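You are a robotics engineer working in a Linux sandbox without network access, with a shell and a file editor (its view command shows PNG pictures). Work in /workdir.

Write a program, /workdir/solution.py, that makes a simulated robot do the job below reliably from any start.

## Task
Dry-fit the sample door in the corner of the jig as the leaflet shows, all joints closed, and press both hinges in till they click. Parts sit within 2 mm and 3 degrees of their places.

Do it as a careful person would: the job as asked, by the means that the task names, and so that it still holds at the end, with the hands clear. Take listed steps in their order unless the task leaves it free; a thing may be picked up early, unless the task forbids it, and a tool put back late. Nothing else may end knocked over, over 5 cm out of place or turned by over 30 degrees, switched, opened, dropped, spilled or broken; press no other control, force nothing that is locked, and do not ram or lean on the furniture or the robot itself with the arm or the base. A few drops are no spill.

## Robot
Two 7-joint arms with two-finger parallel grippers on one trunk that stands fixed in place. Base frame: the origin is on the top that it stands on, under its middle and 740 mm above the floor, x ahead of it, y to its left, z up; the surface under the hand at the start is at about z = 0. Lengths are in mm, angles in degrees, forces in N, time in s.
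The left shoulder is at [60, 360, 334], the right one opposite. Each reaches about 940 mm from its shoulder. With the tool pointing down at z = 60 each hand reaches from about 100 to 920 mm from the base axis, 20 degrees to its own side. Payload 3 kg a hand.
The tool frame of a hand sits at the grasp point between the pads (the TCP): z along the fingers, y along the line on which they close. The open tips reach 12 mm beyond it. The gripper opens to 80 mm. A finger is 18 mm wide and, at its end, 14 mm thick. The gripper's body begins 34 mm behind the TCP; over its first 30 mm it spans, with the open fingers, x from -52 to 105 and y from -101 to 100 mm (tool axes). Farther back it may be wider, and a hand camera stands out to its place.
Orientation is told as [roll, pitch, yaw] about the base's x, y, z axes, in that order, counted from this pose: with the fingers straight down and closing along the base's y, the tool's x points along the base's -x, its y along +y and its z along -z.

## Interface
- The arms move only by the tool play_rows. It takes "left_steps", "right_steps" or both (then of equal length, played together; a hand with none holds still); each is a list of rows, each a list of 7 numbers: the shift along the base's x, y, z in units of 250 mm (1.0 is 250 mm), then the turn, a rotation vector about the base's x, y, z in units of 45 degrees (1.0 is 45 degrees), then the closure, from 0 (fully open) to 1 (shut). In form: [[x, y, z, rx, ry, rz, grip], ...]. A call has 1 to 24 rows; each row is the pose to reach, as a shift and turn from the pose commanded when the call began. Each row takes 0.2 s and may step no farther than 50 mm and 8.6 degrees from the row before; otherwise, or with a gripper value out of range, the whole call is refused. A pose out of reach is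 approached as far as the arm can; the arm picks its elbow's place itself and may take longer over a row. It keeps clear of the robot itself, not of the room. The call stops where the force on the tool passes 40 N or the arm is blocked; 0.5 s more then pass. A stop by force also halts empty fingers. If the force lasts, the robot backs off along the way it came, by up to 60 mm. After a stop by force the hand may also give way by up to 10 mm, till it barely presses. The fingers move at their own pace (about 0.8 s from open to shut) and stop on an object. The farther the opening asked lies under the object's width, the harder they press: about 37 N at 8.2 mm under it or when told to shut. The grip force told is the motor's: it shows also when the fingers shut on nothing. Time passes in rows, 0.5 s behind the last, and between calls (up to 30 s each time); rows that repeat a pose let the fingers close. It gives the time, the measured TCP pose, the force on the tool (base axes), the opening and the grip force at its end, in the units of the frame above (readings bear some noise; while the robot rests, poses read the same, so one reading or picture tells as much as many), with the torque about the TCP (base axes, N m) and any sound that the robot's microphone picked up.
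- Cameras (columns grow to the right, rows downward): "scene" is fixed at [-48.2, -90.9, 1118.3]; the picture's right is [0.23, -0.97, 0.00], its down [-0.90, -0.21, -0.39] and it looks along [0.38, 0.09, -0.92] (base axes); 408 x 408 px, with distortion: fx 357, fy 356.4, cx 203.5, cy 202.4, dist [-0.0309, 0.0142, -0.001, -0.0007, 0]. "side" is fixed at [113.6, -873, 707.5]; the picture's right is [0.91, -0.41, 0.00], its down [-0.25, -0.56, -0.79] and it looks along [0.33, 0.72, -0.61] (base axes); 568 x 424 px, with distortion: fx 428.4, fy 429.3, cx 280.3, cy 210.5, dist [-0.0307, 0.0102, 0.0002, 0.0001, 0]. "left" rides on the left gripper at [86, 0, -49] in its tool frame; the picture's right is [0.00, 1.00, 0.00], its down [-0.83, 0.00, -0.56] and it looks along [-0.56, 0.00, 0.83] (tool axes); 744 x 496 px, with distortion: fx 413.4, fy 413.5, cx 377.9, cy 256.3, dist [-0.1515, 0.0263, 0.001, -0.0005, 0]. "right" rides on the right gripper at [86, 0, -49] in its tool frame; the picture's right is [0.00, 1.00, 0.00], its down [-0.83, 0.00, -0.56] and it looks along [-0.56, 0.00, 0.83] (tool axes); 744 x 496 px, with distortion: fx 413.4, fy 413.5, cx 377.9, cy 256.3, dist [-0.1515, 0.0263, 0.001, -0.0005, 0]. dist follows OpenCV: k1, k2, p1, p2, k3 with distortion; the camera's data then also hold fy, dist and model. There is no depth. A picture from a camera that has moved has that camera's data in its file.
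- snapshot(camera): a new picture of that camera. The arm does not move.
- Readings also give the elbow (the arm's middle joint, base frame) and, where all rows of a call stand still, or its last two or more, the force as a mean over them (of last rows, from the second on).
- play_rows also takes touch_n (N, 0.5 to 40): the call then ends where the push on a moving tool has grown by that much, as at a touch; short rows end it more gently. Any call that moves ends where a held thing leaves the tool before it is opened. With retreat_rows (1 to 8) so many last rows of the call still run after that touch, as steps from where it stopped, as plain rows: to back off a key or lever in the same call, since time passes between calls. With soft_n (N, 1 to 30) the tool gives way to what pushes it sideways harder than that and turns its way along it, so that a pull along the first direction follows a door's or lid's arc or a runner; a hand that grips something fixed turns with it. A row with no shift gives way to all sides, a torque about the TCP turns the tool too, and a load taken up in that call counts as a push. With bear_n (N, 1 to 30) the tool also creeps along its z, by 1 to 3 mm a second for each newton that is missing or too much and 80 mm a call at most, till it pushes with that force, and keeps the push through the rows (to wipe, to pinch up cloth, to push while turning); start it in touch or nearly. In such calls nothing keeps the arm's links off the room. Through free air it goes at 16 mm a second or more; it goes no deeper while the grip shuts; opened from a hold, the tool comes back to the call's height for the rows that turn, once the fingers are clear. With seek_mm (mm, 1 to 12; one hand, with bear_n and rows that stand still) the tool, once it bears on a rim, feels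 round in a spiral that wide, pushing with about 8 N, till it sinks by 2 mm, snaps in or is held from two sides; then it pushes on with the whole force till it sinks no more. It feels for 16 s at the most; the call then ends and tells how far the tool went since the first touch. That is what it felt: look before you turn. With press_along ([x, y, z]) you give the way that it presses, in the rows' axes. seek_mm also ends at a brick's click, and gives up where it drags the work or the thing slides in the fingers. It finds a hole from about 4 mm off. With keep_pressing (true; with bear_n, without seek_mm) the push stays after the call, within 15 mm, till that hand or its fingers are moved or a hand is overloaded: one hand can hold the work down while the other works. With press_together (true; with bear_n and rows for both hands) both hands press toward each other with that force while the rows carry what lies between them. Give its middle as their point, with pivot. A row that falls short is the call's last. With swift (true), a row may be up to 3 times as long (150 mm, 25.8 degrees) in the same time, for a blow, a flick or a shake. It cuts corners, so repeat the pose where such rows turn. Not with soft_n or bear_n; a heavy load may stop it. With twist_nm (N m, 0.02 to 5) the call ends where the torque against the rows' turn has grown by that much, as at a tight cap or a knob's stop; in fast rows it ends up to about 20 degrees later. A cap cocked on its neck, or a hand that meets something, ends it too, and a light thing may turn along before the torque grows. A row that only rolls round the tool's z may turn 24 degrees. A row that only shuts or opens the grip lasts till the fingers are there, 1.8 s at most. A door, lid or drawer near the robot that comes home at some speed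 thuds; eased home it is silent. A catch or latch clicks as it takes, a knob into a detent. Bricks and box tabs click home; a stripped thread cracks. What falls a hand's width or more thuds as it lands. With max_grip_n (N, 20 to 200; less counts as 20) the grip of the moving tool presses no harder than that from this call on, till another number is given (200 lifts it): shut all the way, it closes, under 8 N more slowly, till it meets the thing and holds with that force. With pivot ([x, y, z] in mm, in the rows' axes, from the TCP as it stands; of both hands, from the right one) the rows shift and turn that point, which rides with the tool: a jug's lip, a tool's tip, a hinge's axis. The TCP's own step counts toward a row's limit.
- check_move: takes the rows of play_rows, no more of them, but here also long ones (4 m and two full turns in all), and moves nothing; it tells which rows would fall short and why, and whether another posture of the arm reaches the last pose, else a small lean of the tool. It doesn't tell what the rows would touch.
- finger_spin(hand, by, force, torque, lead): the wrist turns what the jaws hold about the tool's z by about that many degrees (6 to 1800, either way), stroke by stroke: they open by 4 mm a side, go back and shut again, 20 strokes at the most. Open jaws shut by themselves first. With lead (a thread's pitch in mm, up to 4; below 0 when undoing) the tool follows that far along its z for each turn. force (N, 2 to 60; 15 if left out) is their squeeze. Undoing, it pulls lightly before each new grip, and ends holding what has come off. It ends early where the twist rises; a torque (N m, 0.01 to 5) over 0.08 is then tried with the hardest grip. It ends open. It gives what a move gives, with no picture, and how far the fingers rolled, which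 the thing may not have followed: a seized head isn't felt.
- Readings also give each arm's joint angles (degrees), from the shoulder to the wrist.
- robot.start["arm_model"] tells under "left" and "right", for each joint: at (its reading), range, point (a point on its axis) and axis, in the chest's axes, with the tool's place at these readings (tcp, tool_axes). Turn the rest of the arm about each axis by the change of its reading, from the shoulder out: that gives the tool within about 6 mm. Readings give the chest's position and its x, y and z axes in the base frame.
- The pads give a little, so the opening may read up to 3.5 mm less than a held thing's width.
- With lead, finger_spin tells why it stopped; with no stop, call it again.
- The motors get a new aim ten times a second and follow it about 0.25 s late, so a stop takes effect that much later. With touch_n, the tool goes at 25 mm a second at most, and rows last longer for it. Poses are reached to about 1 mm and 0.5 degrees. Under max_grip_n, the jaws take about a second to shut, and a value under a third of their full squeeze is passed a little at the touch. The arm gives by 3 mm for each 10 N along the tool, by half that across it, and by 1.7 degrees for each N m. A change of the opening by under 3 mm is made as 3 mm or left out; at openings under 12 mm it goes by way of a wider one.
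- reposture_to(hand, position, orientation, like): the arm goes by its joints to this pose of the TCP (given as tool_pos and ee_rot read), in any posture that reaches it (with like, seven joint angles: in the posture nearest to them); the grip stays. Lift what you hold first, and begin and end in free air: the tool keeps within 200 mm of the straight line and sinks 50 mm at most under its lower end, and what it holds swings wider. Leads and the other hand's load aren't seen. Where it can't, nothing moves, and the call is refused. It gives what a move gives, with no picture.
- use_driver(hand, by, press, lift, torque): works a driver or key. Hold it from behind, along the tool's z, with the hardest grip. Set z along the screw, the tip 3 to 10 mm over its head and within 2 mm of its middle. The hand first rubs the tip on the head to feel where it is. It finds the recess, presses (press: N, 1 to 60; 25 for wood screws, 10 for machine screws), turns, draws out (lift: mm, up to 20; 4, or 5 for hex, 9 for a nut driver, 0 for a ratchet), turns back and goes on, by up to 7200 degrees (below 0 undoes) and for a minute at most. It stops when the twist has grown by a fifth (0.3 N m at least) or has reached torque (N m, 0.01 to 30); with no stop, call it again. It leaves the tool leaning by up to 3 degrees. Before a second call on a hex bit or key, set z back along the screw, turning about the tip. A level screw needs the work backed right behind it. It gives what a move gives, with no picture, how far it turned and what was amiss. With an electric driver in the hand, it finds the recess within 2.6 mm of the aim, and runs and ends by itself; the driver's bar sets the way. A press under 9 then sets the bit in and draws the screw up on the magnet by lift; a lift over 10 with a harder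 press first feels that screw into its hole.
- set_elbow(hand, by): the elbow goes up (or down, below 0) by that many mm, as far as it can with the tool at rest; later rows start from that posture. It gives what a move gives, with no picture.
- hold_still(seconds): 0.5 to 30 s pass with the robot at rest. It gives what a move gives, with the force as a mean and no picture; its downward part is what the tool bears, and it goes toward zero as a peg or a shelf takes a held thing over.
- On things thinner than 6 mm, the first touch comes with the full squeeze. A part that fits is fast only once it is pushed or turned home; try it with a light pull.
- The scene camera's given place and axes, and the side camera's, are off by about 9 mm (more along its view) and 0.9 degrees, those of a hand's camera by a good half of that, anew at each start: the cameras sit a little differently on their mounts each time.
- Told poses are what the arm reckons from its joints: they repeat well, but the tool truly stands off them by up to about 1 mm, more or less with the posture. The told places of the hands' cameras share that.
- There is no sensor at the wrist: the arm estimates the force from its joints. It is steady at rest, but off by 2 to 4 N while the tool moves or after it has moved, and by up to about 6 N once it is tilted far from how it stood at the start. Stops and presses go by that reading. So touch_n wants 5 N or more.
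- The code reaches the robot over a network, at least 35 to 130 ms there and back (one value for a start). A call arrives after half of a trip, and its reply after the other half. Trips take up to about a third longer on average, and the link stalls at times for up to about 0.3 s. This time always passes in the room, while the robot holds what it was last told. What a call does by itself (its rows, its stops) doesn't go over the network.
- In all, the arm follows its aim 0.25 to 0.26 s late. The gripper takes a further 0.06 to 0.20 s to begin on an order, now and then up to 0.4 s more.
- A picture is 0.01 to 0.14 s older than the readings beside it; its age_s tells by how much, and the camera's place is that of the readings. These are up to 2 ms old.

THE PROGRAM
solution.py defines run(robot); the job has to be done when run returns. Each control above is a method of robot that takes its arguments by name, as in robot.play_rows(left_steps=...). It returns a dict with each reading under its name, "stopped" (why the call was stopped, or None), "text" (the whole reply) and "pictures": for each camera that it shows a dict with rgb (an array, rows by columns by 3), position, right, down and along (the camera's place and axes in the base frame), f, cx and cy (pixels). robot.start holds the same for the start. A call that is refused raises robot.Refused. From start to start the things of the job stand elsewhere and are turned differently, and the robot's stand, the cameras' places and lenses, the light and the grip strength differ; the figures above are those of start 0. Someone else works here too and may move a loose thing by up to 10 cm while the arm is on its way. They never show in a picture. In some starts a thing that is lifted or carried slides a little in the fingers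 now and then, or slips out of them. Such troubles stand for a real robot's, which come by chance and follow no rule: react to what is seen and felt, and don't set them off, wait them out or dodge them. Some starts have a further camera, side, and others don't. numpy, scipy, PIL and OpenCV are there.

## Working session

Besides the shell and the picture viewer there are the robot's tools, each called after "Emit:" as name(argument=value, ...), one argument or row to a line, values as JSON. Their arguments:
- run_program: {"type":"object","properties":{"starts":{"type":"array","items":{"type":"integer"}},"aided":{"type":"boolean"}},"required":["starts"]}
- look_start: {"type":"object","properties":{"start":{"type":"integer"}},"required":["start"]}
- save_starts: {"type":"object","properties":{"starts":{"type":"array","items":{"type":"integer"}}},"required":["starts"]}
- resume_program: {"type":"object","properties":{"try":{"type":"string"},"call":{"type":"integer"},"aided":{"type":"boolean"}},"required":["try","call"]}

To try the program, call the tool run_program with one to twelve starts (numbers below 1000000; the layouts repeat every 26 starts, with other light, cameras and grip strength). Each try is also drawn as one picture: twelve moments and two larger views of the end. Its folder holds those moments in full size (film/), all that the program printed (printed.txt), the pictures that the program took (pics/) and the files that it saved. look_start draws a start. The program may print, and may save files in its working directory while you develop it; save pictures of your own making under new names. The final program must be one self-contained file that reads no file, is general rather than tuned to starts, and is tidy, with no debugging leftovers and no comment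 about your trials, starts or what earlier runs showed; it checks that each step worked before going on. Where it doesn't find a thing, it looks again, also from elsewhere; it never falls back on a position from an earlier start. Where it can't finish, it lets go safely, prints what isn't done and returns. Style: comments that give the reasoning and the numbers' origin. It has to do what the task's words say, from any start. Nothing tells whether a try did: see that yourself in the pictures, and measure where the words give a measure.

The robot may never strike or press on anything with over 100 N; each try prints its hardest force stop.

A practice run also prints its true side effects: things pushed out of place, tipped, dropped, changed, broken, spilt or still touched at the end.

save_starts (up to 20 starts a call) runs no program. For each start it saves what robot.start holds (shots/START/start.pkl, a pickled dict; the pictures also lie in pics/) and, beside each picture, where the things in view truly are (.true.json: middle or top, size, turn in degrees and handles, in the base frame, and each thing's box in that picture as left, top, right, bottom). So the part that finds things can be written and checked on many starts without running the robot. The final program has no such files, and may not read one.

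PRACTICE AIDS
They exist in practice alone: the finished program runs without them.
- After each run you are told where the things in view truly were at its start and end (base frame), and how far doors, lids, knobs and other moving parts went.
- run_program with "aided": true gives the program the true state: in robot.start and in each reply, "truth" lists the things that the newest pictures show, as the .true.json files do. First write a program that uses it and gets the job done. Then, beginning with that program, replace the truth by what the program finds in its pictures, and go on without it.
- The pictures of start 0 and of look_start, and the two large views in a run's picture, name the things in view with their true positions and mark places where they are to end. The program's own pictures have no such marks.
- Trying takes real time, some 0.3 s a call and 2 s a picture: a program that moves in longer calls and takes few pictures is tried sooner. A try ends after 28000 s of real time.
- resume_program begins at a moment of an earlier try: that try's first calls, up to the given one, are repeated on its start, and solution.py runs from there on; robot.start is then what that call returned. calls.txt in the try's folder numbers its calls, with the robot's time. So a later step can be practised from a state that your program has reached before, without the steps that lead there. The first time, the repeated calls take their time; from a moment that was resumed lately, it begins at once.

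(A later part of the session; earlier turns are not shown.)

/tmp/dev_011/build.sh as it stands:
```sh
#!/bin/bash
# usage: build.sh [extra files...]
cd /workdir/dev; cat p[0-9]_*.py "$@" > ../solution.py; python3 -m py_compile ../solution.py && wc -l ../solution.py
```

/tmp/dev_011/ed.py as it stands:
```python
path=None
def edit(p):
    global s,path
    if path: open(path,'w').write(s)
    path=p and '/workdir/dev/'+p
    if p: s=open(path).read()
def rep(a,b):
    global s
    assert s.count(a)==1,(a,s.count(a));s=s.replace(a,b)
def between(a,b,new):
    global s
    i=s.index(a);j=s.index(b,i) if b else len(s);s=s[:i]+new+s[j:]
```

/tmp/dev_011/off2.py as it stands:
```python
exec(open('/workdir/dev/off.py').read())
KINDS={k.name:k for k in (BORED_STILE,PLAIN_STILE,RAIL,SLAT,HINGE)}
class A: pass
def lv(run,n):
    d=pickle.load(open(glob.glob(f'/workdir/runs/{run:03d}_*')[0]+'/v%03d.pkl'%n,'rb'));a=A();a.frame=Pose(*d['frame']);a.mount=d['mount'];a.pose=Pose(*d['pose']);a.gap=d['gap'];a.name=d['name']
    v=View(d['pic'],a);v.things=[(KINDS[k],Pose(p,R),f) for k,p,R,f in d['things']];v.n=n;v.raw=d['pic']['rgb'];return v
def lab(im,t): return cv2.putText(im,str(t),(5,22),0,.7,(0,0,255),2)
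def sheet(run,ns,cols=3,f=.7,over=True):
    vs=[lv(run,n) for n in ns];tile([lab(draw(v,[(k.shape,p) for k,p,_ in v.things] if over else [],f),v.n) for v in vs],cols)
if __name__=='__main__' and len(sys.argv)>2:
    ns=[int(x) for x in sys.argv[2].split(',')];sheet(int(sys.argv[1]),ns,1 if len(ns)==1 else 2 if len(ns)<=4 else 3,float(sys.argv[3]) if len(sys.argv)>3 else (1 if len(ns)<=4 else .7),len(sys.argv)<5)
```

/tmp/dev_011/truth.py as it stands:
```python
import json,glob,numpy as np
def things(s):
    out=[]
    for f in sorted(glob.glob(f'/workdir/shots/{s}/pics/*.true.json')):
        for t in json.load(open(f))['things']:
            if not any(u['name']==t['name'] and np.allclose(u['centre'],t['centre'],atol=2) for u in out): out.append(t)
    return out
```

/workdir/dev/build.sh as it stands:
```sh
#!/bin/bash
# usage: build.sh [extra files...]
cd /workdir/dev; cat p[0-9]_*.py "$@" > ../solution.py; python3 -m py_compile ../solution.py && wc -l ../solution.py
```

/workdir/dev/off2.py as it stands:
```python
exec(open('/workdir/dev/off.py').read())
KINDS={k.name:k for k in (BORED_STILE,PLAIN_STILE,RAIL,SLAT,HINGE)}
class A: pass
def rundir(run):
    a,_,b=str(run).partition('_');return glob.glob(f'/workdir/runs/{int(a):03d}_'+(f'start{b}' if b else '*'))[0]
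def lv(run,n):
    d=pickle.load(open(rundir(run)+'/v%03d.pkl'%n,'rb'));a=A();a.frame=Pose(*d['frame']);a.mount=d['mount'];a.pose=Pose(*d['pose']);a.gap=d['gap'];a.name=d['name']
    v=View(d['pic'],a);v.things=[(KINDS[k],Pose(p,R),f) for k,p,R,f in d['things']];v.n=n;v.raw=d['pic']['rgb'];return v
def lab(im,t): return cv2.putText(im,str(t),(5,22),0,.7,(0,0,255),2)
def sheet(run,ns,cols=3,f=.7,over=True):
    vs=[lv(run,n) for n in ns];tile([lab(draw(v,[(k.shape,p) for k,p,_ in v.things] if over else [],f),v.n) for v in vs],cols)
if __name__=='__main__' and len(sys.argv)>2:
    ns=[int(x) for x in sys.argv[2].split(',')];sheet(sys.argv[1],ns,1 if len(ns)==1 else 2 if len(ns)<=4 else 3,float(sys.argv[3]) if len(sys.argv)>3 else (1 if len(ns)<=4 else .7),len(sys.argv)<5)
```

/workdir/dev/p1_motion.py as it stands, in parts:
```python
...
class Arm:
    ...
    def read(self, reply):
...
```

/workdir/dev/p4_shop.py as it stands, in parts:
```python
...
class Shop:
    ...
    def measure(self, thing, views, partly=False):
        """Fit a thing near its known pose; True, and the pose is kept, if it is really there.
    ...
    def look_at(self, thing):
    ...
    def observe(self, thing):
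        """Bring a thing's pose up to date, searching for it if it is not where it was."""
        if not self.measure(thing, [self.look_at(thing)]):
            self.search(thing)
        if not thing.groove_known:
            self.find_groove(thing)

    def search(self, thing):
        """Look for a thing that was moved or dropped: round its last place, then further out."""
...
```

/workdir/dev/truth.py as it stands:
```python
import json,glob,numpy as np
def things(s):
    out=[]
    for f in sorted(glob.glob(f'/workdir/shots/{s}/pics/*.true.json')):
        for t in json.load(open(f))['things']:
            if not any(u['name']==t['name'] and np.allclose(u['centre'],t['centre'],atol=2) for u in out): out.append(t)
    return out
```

View /workdir/runs/039_start167/film.png

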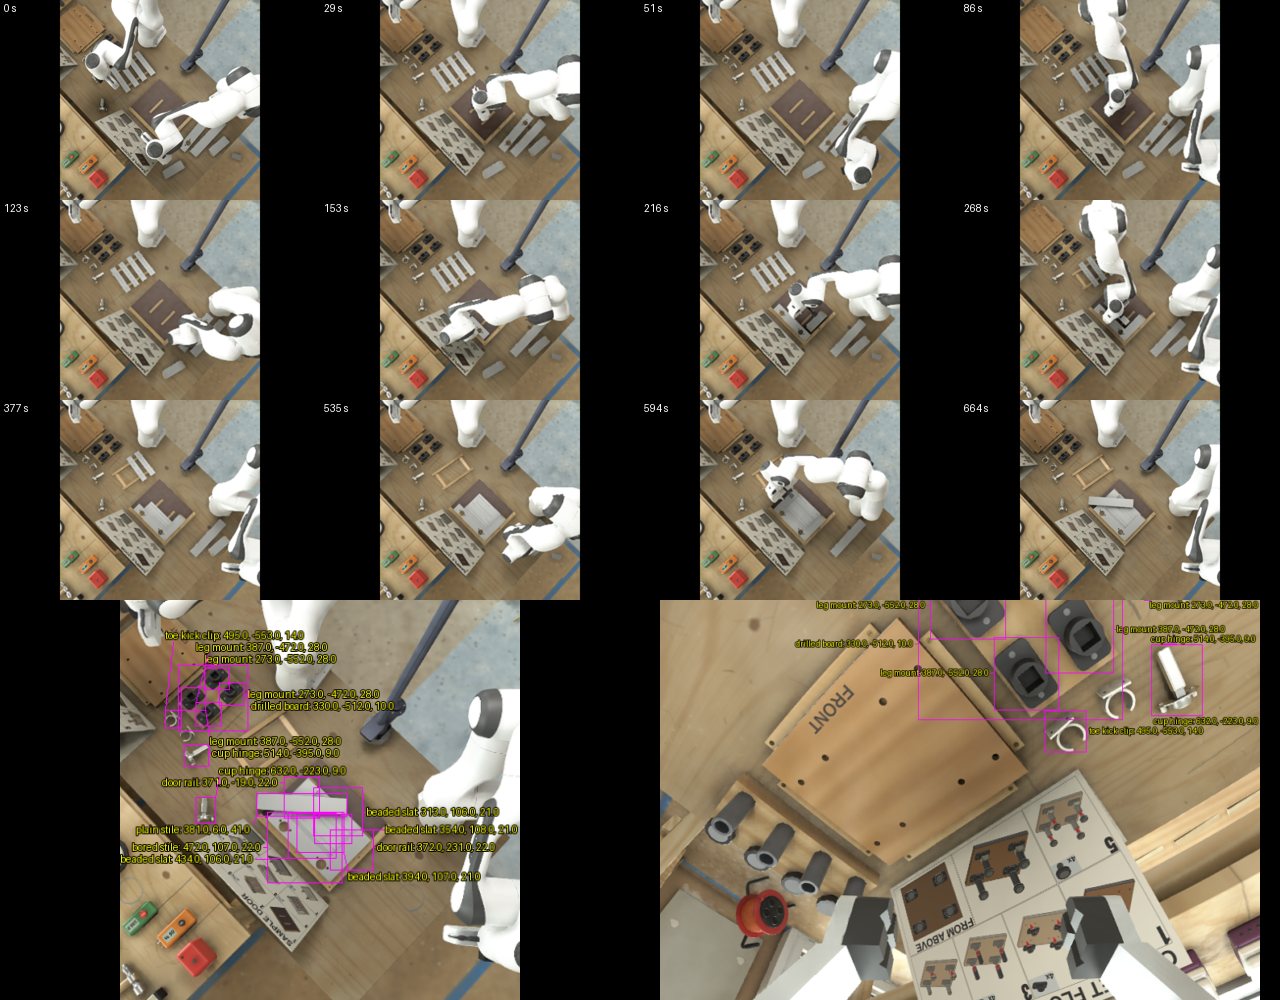

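```bash
cd /workdir && sed -n 30,52p runs/039_start170/log.txt | cut -c1-190; echo; sed -n 100,114p runs/039_start168/log.txt | cut -c1-190; echo; sed -n 16,32p runs/039_start169/log.txt | cut -c1-190; echo; sed -n 50,62p runs/039_start166/log.txt | cut -c1-190; grep -c "glide cost" runs/039*/log.txt; grep "glide cost" runs/03[89]*/log.txt; grep -n "" runs/039_start167/calls.txt | sed -n '415,444p' | cut -c1-170
```

```text
t224 first rail offset [-60.95, -89.58, -12.0] yaw -4.03  t0.0
t226 REVIEW (0.1 0.1 0.0)
  side not seen -1
 groove rail [ 68.1 -60.9  19. ] y176.0 t0.0 False
t237 first rail offset [-60.36, -89.36, -12.0] yaw -4.00  t0.0
 > lay
  TROUBLE no arm reaches there
 > drag
  move l t245 aim [ 68.1 -60.9  31.3] d [0.4 0.4 0. ] F [ 0.2 -0.2  1.3] gap 0.0 J [7, 17, 0, 158, 0, 5, -88] stopped in row 11 (left hand): the force on the tool changed by as much as  
  move l t246 aim [ 68.1 -60.9  27.3] d [0.3 0.5 3.8] F [ 3.5 -1.2 13.1] gap 0.0 J [7, 17, 0, 158, 0, 5, -88]  
  move l t247 aim [ 42.2 -75.9  27.3] d [-0.2  1.4  3.9] F [ 4.6  2.  12.1] gap 0.0 J [4, 18, 0, 154, 0, 8, -90]  
  dragged to [ 42.  -74.5  19. ] y176.0 t0.0 l t248 aim [ 42.2 -75.9  61.3] d [ 0.1  0.5 -0.7] F [ 0.8  0.  -0.2] gap 0.0 J [4, 12, 0, 155, 0, 12, -90]  
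  TROUBLE the rail had to be dragged out first
 groove rail [ 42.1 -74.8  19. ] y176.0 t0.0 True
t258 first rail offset [-86.4, -103.33, -12.0] yaw -4.04  t0.0
t261 REVIEW (-0.6 0.0 -0.0)
t263 first rail offset [-86.17, -103.53, -12.0] yaw -4.10  t0.0
 > lay
  move l t278 aim [ 42.1 -74.7  89.1] d [0. 0. 0.] F [ 0.6 -1.1  0.7] gap 36.9 J [-76, 41, 74, 144, -54, 53, 38] stopped in row 6 (left hand): the held thing left the tool; the commanded p 
   TEXT stopped in row 6 (left hand): the held thing left the tool; the commanded pose is now the measured one | left joints allow a turn about the tool's z of: [260.0, -100.0] / stopped in 
  TROUBLE the left hand was stopped near [ 42. -75.  89.]: stopped in row 6 (left hand): the held thing left the tool; the commanded pose is now the measured one
  best measure [43] [ 40.5 -80.2  83.3] y165.6 t0.2 moved [-1.4 -5.4  0. ] s0.29 w0.00 k1.21
  fit measure [43] [ 53.2 -86.5 105.8] y170.5 t32.9 moved [12.7 -6.3 22.5] s0.51 w0.00 k1.13 

  lineup [-0.6 -0.5 -1. ] [ 10.6 242.5  88.7] y0.1 t179.3
  inserted [0.1 0.1 2.2] l t947 aim [ 10.7 242.4  91.2] d [-0.   0.1 -0.3] F [-2.2 -1.1 -0.8] gap 17.9 J [52, 32, -7, 112, 5, 36, 42]  
  move l t951 aim [ 10.7 242.4  83.2] d [-0.5  0.2  7.1] F [ 1.1 -3.4 14.6] gap 17.9 J [52, 32, -7, 112, 6, 36, 42]  
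  move l t952 aim [ 10.7 242.4  81.2] d [-0.8  0.5  8.8] F [-0.2 -4.6 17.9] gap 17.9 J [52, 32, -7, 112, 6, 36, 42]  
  HEARD snap t953 [ 1.9 -6.7 19.8]
  move l t953 aim [ 10.7 242.4  79.2] d [-0.5  0.2 10.1] F [ 1.9 -6.7 19.8] gap 17.9 J [52, 32, -7, 112, 5, 36, 43]  
t959 REVIEW (-0.4 1.2 -0.2) (0.0 0.5 -0.2) (0.0 0.0 0.0) (0.0 0.0 0.0) (0.0 0.0 0.0) (0.0 0.0 0.0) (0.0 1.0 0.1) (-0.5 0.5 0.0)
 > push 1 [-1.5 -1.5]
  TROUBLE no arm reaches there
t961 REVIEW (-0.9 0.7 -0.1) (0.0 -0.1 0.0) (0.0 0.0 0.0) (0.0 0.0 0.0) (0.0 0.0 0.0) (0.0 0.0 0.0) (-0.0 0.7 -0.1) (-0.3 0.2 0.0)
The door is closed and both hinges have clicked in.

t145 bored stile offset [4.52, 14.26, 0.0] yaw -0.07  t0.0
 > slide [0. 0.]
  best measure [24] [ 28.6 165.   31. ] y89.9 t0.0 moved [ 0.1 12.5  0. ] s0.86 w0.00 k1.70
  fit measure [24] [ 28.5 164.7  30.7] y89.9 t0.1 moved [-0.1 -0.3 -0.3] s0.86 w0.00 k2.17 
  best measure [24] [ 28.5 164.7  30.6] y89.9 t0.3 moved [-0.1  3.7 -0.4] s0.86 w0.00 k2.16
 > search
t168 bored stile offset [0.01, 28.09, 0.0] yaw -0.04  t0.0
  TROUBLE the bored stile has jammed
t170 bored stile offset [-0.41, 28.11, 0.0] yaw -0.07  t0.0
 > slide [0. 0.]
t195 bored stile offset [0.28, 1.19, 0.0] yaw 0.06  t0.0
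 > slide [ 0.  -0.8]
t213 bored stile offset [-0.04, 0.03, 0.0] yaw -0.03  t0.0
t215 REVIEW (-0.3 0.1 -0.0)
 groove rail [ -53.5 -284.8   19. ] y167.2 t0.0 True
t224 first rail offset [-182.01, -313.25, -12.0] yaw -12.78  t0.0
 > lay

t507 slat 4 offset [19.45, -0.96, 0.0] yaw 0.45  t0.0
 > push 0 [0. 0.]
  move r t520 aim [229.4 152.4  29.1] d [0.  1.1 0.4] F [1.3 0.2 2.9] gap 50.0 J [57, 24, 5, 141, -7, 15, 67] stopped in row 8 (right hand): the force on the tool changed by as much as  
  best measure [52] [195.3 153.2  24.6] y94.7 t0.0 moved [-5.3  1.8  0. ] s1.00 w1.00 k0.71
t524 slat 4 offset [6.28, 0.82, 0.0] yaw 4.69  t0.0
  TROUBLE the slat 4 has jammed
t526 slat 4 offset [6.72, 0.6, 0.0] yaw 4.67  t0.0
t528 REVIEW (-1.2 -0.3 -0.1) (-0.5 -0.5 0.0) (0.0 -0.6 0.1) (-0.0 0.5 0.3) (-0.9 -0.3 0.8)
t529 slat 4 offset [6.54, 1.02, 0.0] yaw 4.69  t0.0
 > push 0 [0. 0.]
  OTHER POSTURE r [77, 1, -11, 146, -22, 30, -51] [61, 1, 4, 146, -23, 31, -51]
t544 slat 4 offset [-0.24, 1.62, 0.0] yaw 0.37  t0.0
t546 REVIEW (0.1 0.5 -0.1) (0.5 0.3 -0.1) (-0.0 -0.5 -0.0) (-0.0 0.7 0.4) (0.0 -0.1 0.1) (0.1 1.6 0.5)
runs/039_start164/log.txt:2
runs/039_start165/log.txt:3
runs/039_start166/log.txt:1
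runs/039_start167/log.txt:1
runs/039_start168/log.txt:0
runs/039_start169/log.txt:0
runs/039_start170/log.txt:2
runs/039_start171/log.txt:2
runs/039_start172/log.txt:2
runs/039_start176/log.txt:3
runs/039_start179/log.txt:2
runs/039_start185/log.txt:2
runs/038_start152/log.txt:  glide cost 6.7
runs/038_start154/log.txt:  glide cost 6.8
runs/038_start155/log.txt:  glide cost 6.2
runs/038_start156/log.txt:  glide cost inf
runs/038_start159/log.txt:  glide cost 10.6
runs/038_start160/log.txt:  glide cost 7.2
runs/038_start160/log.txt:  glide cost 8.4
runs/038_start162/log.txt:  glide cost inf
runs/038_start163/log.txt:  glide cost inf
runs/039_start164/log.txt:  glide cost inf
runs/039_start164/log.txt:  glide cost 11.7
runs/039_start165/log.txt:  glide cost 7.1
runs/039_start165/log.txt:  glide cost 6.3
runs/039_start165/log.txt:  glide cost 24.1
runs/039_start166/log.txt:  glide cost 11.0
runs/039_start167/log.txt:  glide cost inf
runs/039_start170/log.txt:  glide cost inf
runs/039_start170/log.txt:  glide cost 6.2
runs/039_start171/log.txt:  glide cost 47.6
runs/039_start171/log.txt:  glide cost 13.6
runs/039_start172/log.txt:  glide cost 6.6
runs/039_start172/log.txt:  glide cost 10.9
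runs/039_start176/log.txt:  glide cost 6.1
runs/039_start176/log.txt:  glide cost 37.5
runs/039_start176/log.txt:  glide cost inf
runs/039_start179/log.txt:  glide cost 7.0
runs/039_start179/log.txt:  glide cost 9.0
runs/039_start185/log.txt:  glide cost 10.6
runs/039_start185/log.txt:  glide cost inf
415:415 627.5 s reposture_to
416:416 629.2 s reposture_to
417:417 631.1 s reposture_to
418:418 632.3 s play_rows
419:419 632.4 s snapshot
420:420 633.8 s play_rows
421:421 635.2 s play_rows
422:422 636.6 s play_rows
423:423 639.0 s play_rows
424:424 641.8 s reposture_to
425:425 643.7 s reposture_to
426:426 645.5 s reposture_to
427:427 646.4 s play_rows
428:428 647.2 s play_rows
429:429 648.0 s play_rows
430:430 648.8 s play_rows
431:431 649.5 s play_rows
432:432 650.3 s play_rows
433:433 651.1 s play_rows
434:434 651.9 s play_rows
435:435 652.7 s play_rows
436:436 653.4 s play_rows
437:437 654.2 s play_rows
438:438 655.0 s play_rows
439:439 655.8 s play_rows
440:440 656.6 s play_rows
441:441 658.0 s reposture_to
442:442 659.8 s reposture_to
443:443 661.7 s reposture_to
444:444 663.5 s reposture_to
```

```bash
cd /workdir && cat dev/dry.py dev/drylib.py; python3 dev/off2.py 39_169 22,23,24,25 1
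```

```text
exec(open('/workdir/dev/drylib.py').read())
ATTEMPTS=7
r=R();j=Joiner(r);r.arms={a.name:a for a in j.arms};t=time.time()
try: j.build();j.stand_back();e='OK'
except Trouble as x: e='FAIL %s'%x
print(S,jig.p[:2],e,'t%.0f cpu%.0f'%(r.t,time.time()-t),' '.join(log))
exec(open('/workdir/dev/off2.py').read());exec(open('/workdir/dev/truth.py').read())
S=int(sys.argv[1]);V=len(sys.argv)>2
st=pickle.load(open(f'/workdir/shots/{S}/start.pkl','rb'))
T0=things(S);leaf=[t for t in T0 if t['name']=='leaflet'][0]
(sc,jig),=Plan([View(st['pictures']['scene'])],(-50,-1000),(900,1000),4.).search(JIG,Pose.flat(0,0,0,0),180+np.arange(-30,31,3),1)
if sc<.25: jig=Pose.flat(leaf['centre'][0]-142,leaf['centre'][1]+159,0,180)
jig=Pose.flat(round(jig.p[0]/50)*50,round((jig.p[1]-10)/50)*50+10,0,180)
jig=Pose.flat(jig.p[0],{5:160,8:260,18:160,25:260}.get(S,jig.p[1]),0,180)
if S==18: jig.p[0]=500
class R:
    class Refused(Exception): pass
    def __init__(s): s.start=st;s.o={k:v for k,v in st.items() if k!='pictures'};s.o.update(stopped=None,text='');s.t=0;s.width=0
    def put(s,a,pose,q):
        r,p,y=Rotation.from_matrix(pose.R@TOOL_DOWN).as_euler('xyz',degrees=True)
        s.o=dict(s.o);s.o.update({a.name+'_tool_pos':pose.p,a.name+'_ee_rot':[r,p,y],a.name+'_joint angles':q,'text':''});return s.o
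    def reposture_to(s,hand,position,orientation,like):
        a=s.arms[hand];s.t+=1.7;return s.put(a,a.tool_at(np.array(like)),like)
    def play_rows(s,**k):
        n=[x for x in k if x.endswith('_steps')][0];a=s.arms[n[:-6]];rows=k[n];s.t+=.7+.2*len(rows)
        r=np.array(rows[-1]);base=a.frame*a.aim;goal=Pose(base.p+r[:3]*250,Rotation.from_rotvec(r[3:6]*45,degrees=True).as_matrix()@base.R)
        q=a.postures(a.frame.inverse()*goal);q=q[((q>a.low)&(q<a.high)).all(1)]
        if not len(q): print('   !! no posture for row',a.name,goal.p,sys._getframe(3).f_code.co_name);q=a.joints[None]
        q=q[np.abs(q-a.joints).max(1).argmin()]
        if np.abs(q-a.joints).max()>60 and abs(q[1])>5: print('   !! jump',a.name,goal.p,[sys._getframe(k).f_code.co_name for k in (3,4,5)],a.joints.round(),q.round())
        o=s.put(a,goal,q);o[a.name+'_finger_gap']=max(80*(1-r[6]),s.width)
        if sys._getframe(3).f_code.co_name=='press_in': a.clicked=True
        return o
class FF:
    share=worst=1;worth=1.25;slack=.3;hits=shown=np.ones(30);shares=np.ones(1)
    def __init__(s,shape,pose,*a,**k): s.pose=pose
class VV:
    def __init__(s,a): s.arm=a;s.told=a.pose
    def warmth(s,p): return np.zeros(len(p))
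Fit=FF;Shop.snap=lambda self,a:VV(a);Shop.find_jig=lambda self:jig;Shop.jig_in=lambda *a:Pose.flat(0,0,0,0)
def fl(self):
    self.look(corners((-50,-110,0),(-170,420,240))[[0,2,5,7]],[vec(x,155,380) for x in (130,60,200)])
    c=Pose.flat(*leaf['centre'][:2],0,leaf['yaw']);self.mark_room(jig,jig.inverse()*c*Pose.flat(0,-96.5,0,0),213)
Shop.find_leaflet=fl
def sv(self,height=380):
    n=0
    for x,y in SURVEY:
        try: self.look_down(patch(vec(x,y,0),120,220),height);n+=1
        except Trouble: print('   !! no survey view',x,y)
    K={'bored stile':BORED_STILE,'plain stile':PLAIN_STILE,'door rail':RAIL,'beaded slat':SLAT,'cup hinge':HINGE};self.loose=[]
    for t in T0:
        k=K.get(t['name'])
        if k is HINGE:
            rest=HINGE.rests[0 if t['tilt']>100 else 1 if t['tilt']<20 else 2];p=Pose.flat(0,0,0,t['yaw'])*rest;p=p.shifted((t['centre']-p((0,.8,30)))*(1,1,0))
        elif k: p=Pose.flat(*t['centre'][:2],t['foot_top_z'][1],t['yaw'])
        if k: self.loose.append(Thing(k,jig.inverse()*p))
Shop.survey=sv
Shop.shows_groove=lambda self,t,side:side==-1
co=Joiner.close_on
def co2(self,arm,thing,tool,width,opening): self.robot.width=width-.5;co(self,arm,thing,tool,width,opening)
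Joiner.close_on=co2
lg=Joiner.let_go
def lg2(self,*a): lg(self,*a);self.robot.width=0
Joiner.let_go=lg2
ch=Shop.choose;log=[]
def ch2(self,options,arms=None,further=None):
    who=sys._getframe(1).f_code.co_name
    if who=='take': who=sys._getframe(2).f_code.co_name
    try: arm,o=ch(self,options,arms,further)
    except Trouble: log.append(who+':NONE');raise
    c=o[0]+sum(arm.cost(p) for p in o[1])
    if who not in('look','calibrate') or c>9: log.append('%s:%s%.0f'%(who[:3],arm.name[0],c))
    return arm,o
Shop.choose=ch2
_g=Arm.glide
def g2(self,*a):
    r=_g(self,*a)
    if sys._getframe(1).f_code.co_name=='carry': log.append('g%.0f'%r[0])
    return r
Arm.glide=g2
_ca=Joiner.carry
def ca2(self,arm,thing,grip,put):
    qs=[];rp=Arm.reposture
    def rp2(s,q): qs.append(s.joints+(q-s.joints)*np.linspace(0,1,8)[:,None]);rp(s,q)
    Arm.reposture=rp2
    try: _ca(self,arm,thing,grip,put)
    finally: Arm.reposture=rp
    ps=[arm.frame.inverse()*arm.tool_at(q)*grip.inverse() for q in np.vstack(qs)]
    h=max(p.p[2] for p in ps);tilt=max(math.degrees(math.acos(min(1,p.R[2,2]))) for p in ps) if thing.kind is not HINGE else 0
    out=max(np.abs(p.p[:2]-np.clip(p.p[:2],*WELL_INSIDE)).sum() for p in ps)
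    if h>150 or tilt>20 or out>50: log[-1]+='(h%.0f t%.0f o%.0f)'%(h,tilt,out)
Joiner.carry=ca2
_T=Trouble.__init__
def _tr(self,*a):
    _T(self,*a)
    if 'no arm' not in a[0]: log.append('<%s>'%a[0])
Trouble.__init__=_tr
```

View /tmp/l.png

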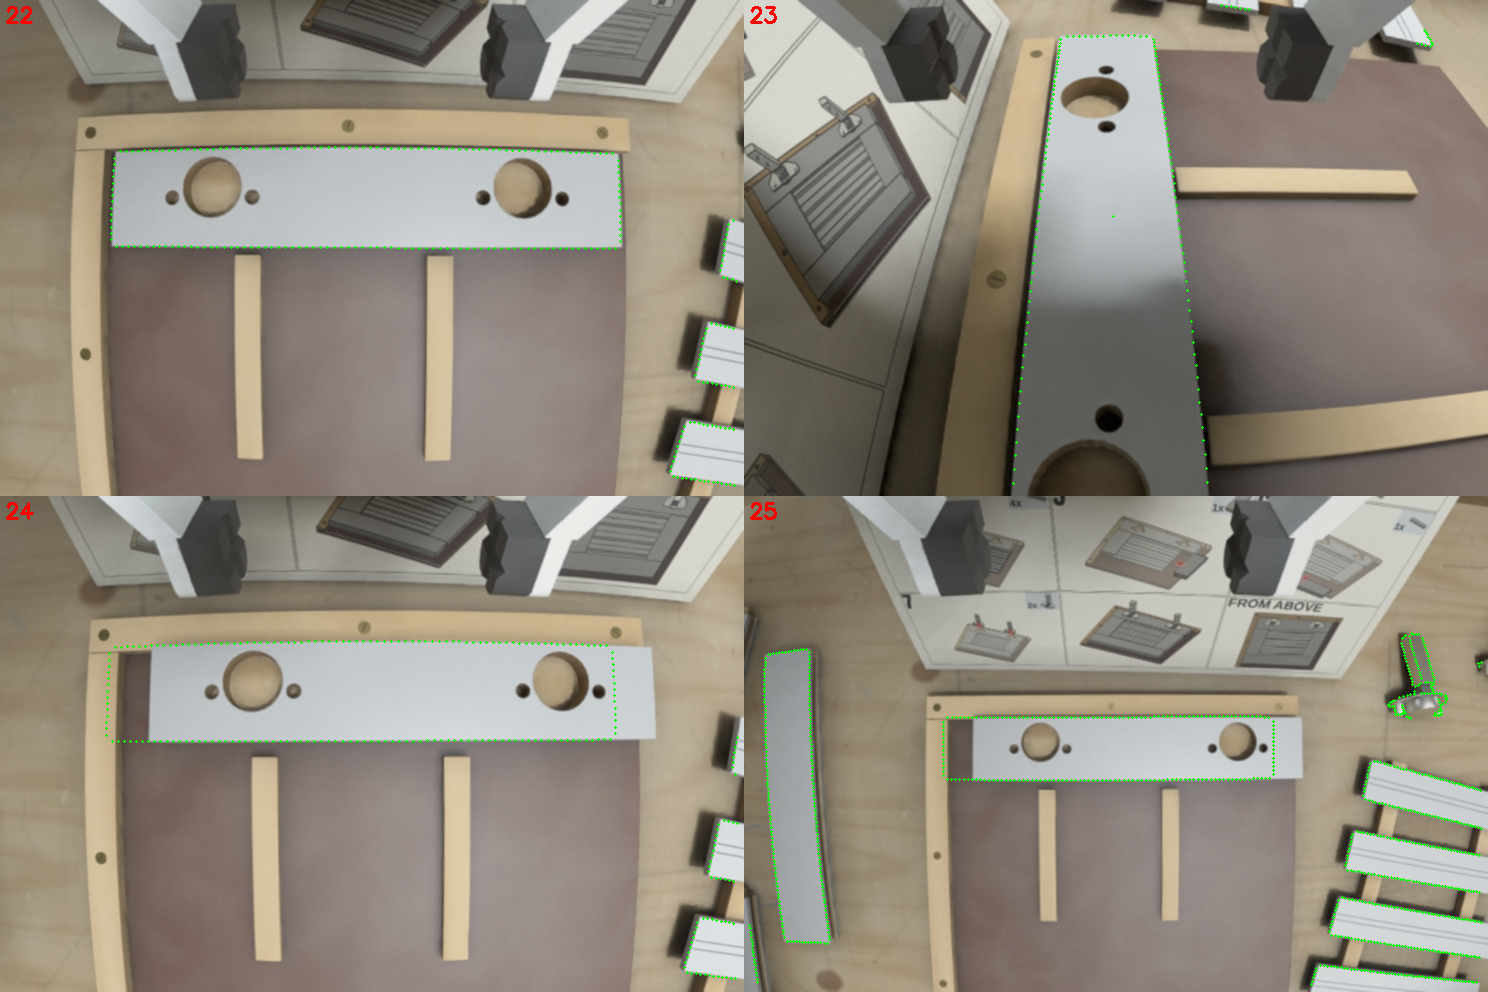

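```bash
cd /workdir && cat > /tmp/e.py <<'EOF'
exec(open('/workdir/dev/ed.py').read())
edit('p4_shop.py')
rep('''        if not self.measure(thing, [self.look_at(thing)]):
            self.search(thing)
''','''        try:
            there = self.measure(thing, [self.look_at(thing)])
        except OutOfReach:                  # it was last known in mid-air
            there = False
        if not there:
            self.search(thing)
''')
edit(None)
EOF
python3 /tmp/e.py; cat dev/mkres.py /tmp/m4.py; ls runs/039_start167/v*.pkl | tail -2
```

```text
import sys,pickle,glob,numpy as np
a,_,b=sys.argv[1].partition('_');n=int(sys.argv[2])
d0=glob.glob(f'/workdir/runs/{int(a):03d}_'+(f'start{b}' if b else '*'))[0]
arms={}
for f in sorted(glob.glob(d0+'/v*.pkl')):
    if int(f[-7:-4])>n: break
    d=pickle.load(open(f,'rb'));arms[d['name']]=(d['frame'][0].tolist(),d['frame'][1].tolist(),d['mount'].tolist())
am=pickle.load(open(glob.glob('/workdir/shots/0/start.pkl')[0],'rb'))['arm_model']
am={k:{'range':np.array(am[k]['range']).tolist()} for k in ('left','right')}
print('STATE=',dict(arms=arms,busy=d['name'],am=am,things=[(k,p.tolist(),R.tolist(),f) for k,p,R,f in d['things']]))
print('''
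def restore(robot):
    robot.start=dict(robot.start);robot.start.setdefault('arm_model',STATE['am'])
    if 'left_ee_rot' not in robot.start: robot.start.update(robot.hold_still(seconds=0.5))
    j=Joiner(robot);K={k.name:k for k in NEEDED}
    for a in list(j.arms):
        if a.name in STATE['arms']:
            p,R,m=STATE['arms'][a.name];a.shift_frame(Pose(p,R));a.mount[:]=m
            if a.name==STATE['busy']: j.busy=a
            if a.reply[a.name+'_gripper_force']>10: a.closure=1.0
    for k,p,R,f in STATE['things']:
        t=Thing(K[k],Pose(p,R));t.groove_known|=f;(j.fitted if f else j.loose).append(t)
    j.mark_room(j.arms[0].frame,Pose.flat(-44,157,0,90),240);j.mark_hinges()
    return j
''')
class Done(Exception): pass
def run(robot):
    j=restore(robot);j.get_ready=lambda:None
    k=STEPS[len(j.boards)].kind if len(j.boards)<8 else HINGE
    j.target=min((t for t in j.loose if t.kind is k),key=lambda t:np.linalg.norm(t.pose.p[:2]-NEAR_TO))
    old=j.fit_next;n=len(j.fitted)
    def fn():
        if len(j.fitted)>=n+MORE: raise Done
        old()
    j.fit_next=fn
    global PATIENCE;PATIENCE=5
    try: j.build()
    except (Done,Trouble): pass
runs/039_start167/v064.pkl
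runs/039_start167/v065.pkl
```

```bash
cd /workdir && python3 dev/mkres.py 39_167 65 > /tmp/state.py && echo "NEAR_TO=(222,-194);MORE=1" >> /tmp/state.py && dev/build.sh dbg.py /tmp/state.py /tmp/m4.py
```

```text
2121 ../solution.py
```

Emit:
resume_program(
  try="039_start167",
  call=428,
)

```text
start 167: the program ran to its end; ended at 753 s after 75 calls; force stops 0; side effects: none; picture: runs/040_start167/film.png
truly, at the start (base frame, mm): bored stile middle [308.0, 369.0, 10.0], turned 4.0 degrees; door rail middle [264.0, 542.0, 10.0], turned -6.0 degrees; door rail middle [592.0, 432.0, 10.0], turned -15.0 degrees; plain stile middle [276.0, 453.0, 10.0], turned 1.0 degrees; beaded slat middle [212.0, -232.0, 15.0], turned -98.0 degrees; beaded slat middle [281.0, -244.0, 15.0], turned -99.0 degrees; beaded slat middle [350.0, -253.0, 15.0], turned -98.0 degrees; beaded slat middle [419.0, -266.0, 15.0], turned -99.0 degrees; cup hinge middle [514.0, -395.0, 9.0], turned -97.0 degrees; cup hinge middle [632.0, -223.0, 9.0], turned -40.0 degrees; leaflet middle [654.0, 103.0, 133.0], turned -90.0 degrees; slat rest middle [316.0, -248.0, 6.0], turned -99.0 degrees; leg mount middle [387.0, -472.0, 28.0], turned 0.0 degrees; toe kick clip middle [495.0, -471.0, 14.0], turned -96.0 degrees; line laser middle [920.0, 135.0, 211.0], turned -90.0 degrees; moisture meter power button middle [895.0, 30.0, 191.0], slid to -0.0 (shut 0.0, open 3.0)
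truly, at the end (base frame, mm): bored stile middle [472.0, 107.0, 22.0], turned -90.0 degrees; door rail middle [372.0, -17.0, 22.0], turned 180.0 degrees; door rail middle [372.0, 231.0, 22.0], turned 0.0 degrees; plain stile middle [272.0, 107.0, 22.0], turned 90.0 degrees; beaded slat middle [313.0, 106.0, 21.0], turned 90.0 degrees; beaded slat middle [354.0, 108.0, 21.0], turned -90.0 degrees; beaded slat middle [394.0, 107.0, 21.0], turned -90.0 degrees; beaded slat middle [434.0, 106.0, 21.0], turned -90.0 degrees; cup hinge middle [514.0, -395.0, 9.0], turned -97.0 degrees; cup hinge middle [632.0, -223.0, 9.0], turned -40.0 degrees; leaflet middle [654.0, 103.0, 133.0], turned -90.0 degrees; leg mount middle [273.0, -552.0, 28.0], turned 0.0 degrees; leg mount middle [387.0, -552.0, 28.0], turned 0.0 degrees; leg mount middle [273.0, -472.0, 28.0], turned 0.0 degrees; leg mount middle [387.0, -472.0, 28.0], turned 0.0 degrees; drilled board middle [330.0, -512.0, 10.0], turned -90.0 degrees
truly, parts that move: moisture meter power button slides from 0 (shut) to 3 (open) mm: -0 at the start, -0 to -0 on the way, -0 at the end; palm sander switch turns from 0 (shut) to 50 (open) degrees: -0 at the start, -0 to -0 on the way, -0 at the end; sander pad turns from 0 (shut) to 360 (open) degrees: -0 at the start, -0 to -0 on the way, -0 at the end
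```

```bash
cd /workdir && cut -c1-190 runs/040*/log.txt | head -60
```

```text
  best measure [1] [ 227.  -194.2   19. ] y-179.1 t0.0 moved [4.2 0.6 0. ] s0.01 w0.00 k3.68
  fit measure [1] [ 226.9 -192.5   19.6] y-179.7 t0.3 moved [-0.1  1.8  0.6] s0.02 w0.00 k63.25 
 > search
  best measure [3] [ 30.5 121.8  44.4] y89.5 t4.3 moved [-1.3 -3.   0. ] s0.42 w0.00 k2.61
  fit measure [3] [ 29.3 118.8  50.6] y90.0 t16.7 moved [-1.2 -3.   6.2] s0.66 w0.00 k5.29 
  best measure [3] [ 30.6 131.9  44.1] y89.6 t32.5 moved [ 0.2 14.2 -0.1] s0.71 w0.00 k3.25
  best measure [2, 3] [ 31.7 123.   44.4] y88.8 t4.3 moved [-0.1 -1.8  0. ] s0.52 w0.14 k2.90
  fit measure [2, 3] [ 28.6 122.3  44.8] y89.9 t12.8 moved [-3.  -0.7  0.3] s0.74 w0.14 k2.71 
  best measure [2, 3] [ 28.7 121.3  44.9] y89.8 t12.6 moved [-2.9  2.3  0.6] s0.69 w0.07 k3.80
  best measure [6] [119.3 253.7  50. ] y131.2 t0.0 moved [-1.1  0.1  0. ] s0.69 w0.26 k1.13
  fit measure [6] [119.2 254.   50.2] y131.2 t0.3 moved [-0.   0.2  0.2] s0.71 w0.30 k1.96 
  side not seen -1
 groove plain stile [120.3 253.6  50. ] y-48.8 t0.0 True
t678 plain stile offset [-108.18, 101.11, 19.0] yaw 41.21  t0.0
t680 REVIEW (0.1 0.3 0.1) (0.5 0.2 0.1) (0.0 0.0 0.0) (0.0 0.0 0.0) (0.0 0.0 0.0) (-1.2 -0.0 0.1) (1.2 2.0 0.5)
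t684 plain stile offset [-108.25, 101.45, 19.0] yaw 41.16  t0.0
 > lay
t710 plain stile offset [26.75, 11.3, 0.0] yaw -0.16  t0.0
 > slide [0. 0.]
t737 plain stile offset [-0.73, 0.32, 0.0] yaw -0.08  t0.0
t738 REVIEW (0.0 0.6 0.4) (-0.0 0.8 0.1) (0.0 0.0 0.0) (0.0 0.0 0.0) (0.0 0.0 0.0) (0.0 0.0 0.0) (-0.0 2.3 0.1) (-0.3 0.8 0.1)
 > slide [0. 0.]
t752 REVIEW (-0.8 0.1 0.2) (0.0 0.1 0.1) (0.0 0.0 0.0) (0.0 0.0 0.0) (0.0 0.0 0.0) (0.0 0.0 0.0) (-0.0 0.6 -0.1) (-0.2 0.5 0.0)
```

```bash
cd /workdir && ls shots | tr '\n' ' '; mkdir -p /tmp/dry && (seq 0 25 | OMP_NUM_THREADS=1 xargs -P2 -I{} sh -c 'python3 dev/dry.py {} > /tmp/dry/{}.txt 2>&1'; echo done > /tmp/dry/done) 
```

```text
0 1 10 11 12 13 14 15 16 17 18 19 2 20 21 22 23 24 25 3 4 5 6 7 8 9 
Still running in the background as job /tmp/bash_jobs.1000/b29add6292b5 (pid 16897).
```

```bash
cd /tmp/dry; for i in $(seq 0 25); do echo "$i $(grep -c '!!' $i.txt) $(tail -1 $i.txt | grep -o 'OK\|FAIL.*') $(tail -1 $i.txt | grep -o '[a-z]*:[lr][0-9]* g[0-9inf]*([^)]*)\|<[^>]*>\|[a-z_]*:NONE' | tr '\n' ' ')"; done | cut -c1-220
```

```text
0 0 OK mov:l16 ginf(h184 t46 o69) mov:l6 g4(h182 t1 o0) 
1 0 OK 
2 0 OK mov:l12 g5(h170 t1 o31) sta:r9 g3(h165 t0 o7) 
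3 0 OK mov:l12 g23(h152 t3 o0) sta:r5 ginf(h570 t0 o98) 
4 0 OK 
5 0 OK 
6 0 OK mov:l7 g4(h150 t9 o0) mov:l7 g5(h101 t3 o55) mov:l15 ginf(h408 t40 o20) 
7 0 OK mov:l10 g5(h170 t1 o32) 
8 0 OK mov:r35 ginf(h385 t50 o0) sta:r11 g5(h102 t0 o55) 
9 1 OK mov:l11 g4(h196 t5 o0) 
10 0 OK mov:l8 g6(h172 t0 o13) mov:l16 g477(h246 t42 o23) 
11 0 OK mov:l17 ginf(h268 t45 o0) 
12 0 OK 
13 0 OK 
14 0 OK mov:l30 ginf(h154 t10 o6) 
15 0 OK mov:l16 ginf(h134 t33 o108) mov:l21 g12(h166 t2 o0) 
16 0 OK 
17 0 OK 
18 0 OK mov:l12 g5(h101 t2 o60) 
19 0 OK mov:l3 g1(h101 t0 o51) 
20 1 OK mov:l12 g75(h150 t25 o123) mov:l24 ginf(h394 t65 o101) 
21 0 OK mov:l16 g22(h179 t5 o0) 
22 0 OK mov:l14 g5(h166 t4 o0) mov:l12 g29(h217 t33 o19) 
23 0 OK close_views:NONE close_views:NONE close_views:NONE mov:l3 g2(h101 t0 o52) sta:l3 g9(h158 t0 o0) 
24 0 OK mov:l2 g3(h153 t0 o9) 
25 0 OK sta:r9 g2(h100 t0 o52) 
```

```bash
cd /workdir && grep -n "it was last known in mid-air" dev/p4_shop.py; cat /tmp/dry/9.txt /tmp/dry/20.txt | grep '!!' | cut -c1-200; mkdir -p dev/old41 && cp dev/p*.py dev/old41/ && dev/build.sh dbg.py
```

```text
362:        except OutOfReach:                  # it was last known in mid-air
   !! jump left [300.   435.   126.77] ['go', 'carry', 'ca2'] [ -22.   20.   19.  156.  127.   -8. -129.] [ -84.    8.   73.  152.  162.  -26. -173.]
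   !! jump left [283.   437.   126.77] ['go', 'carry', 'ca2'] [ -17.   19.   14.  158.  130.   -6. -133.] [ -99.    7.   85.  155.  164.  -25. -177.]
2091 ../solution.py
```

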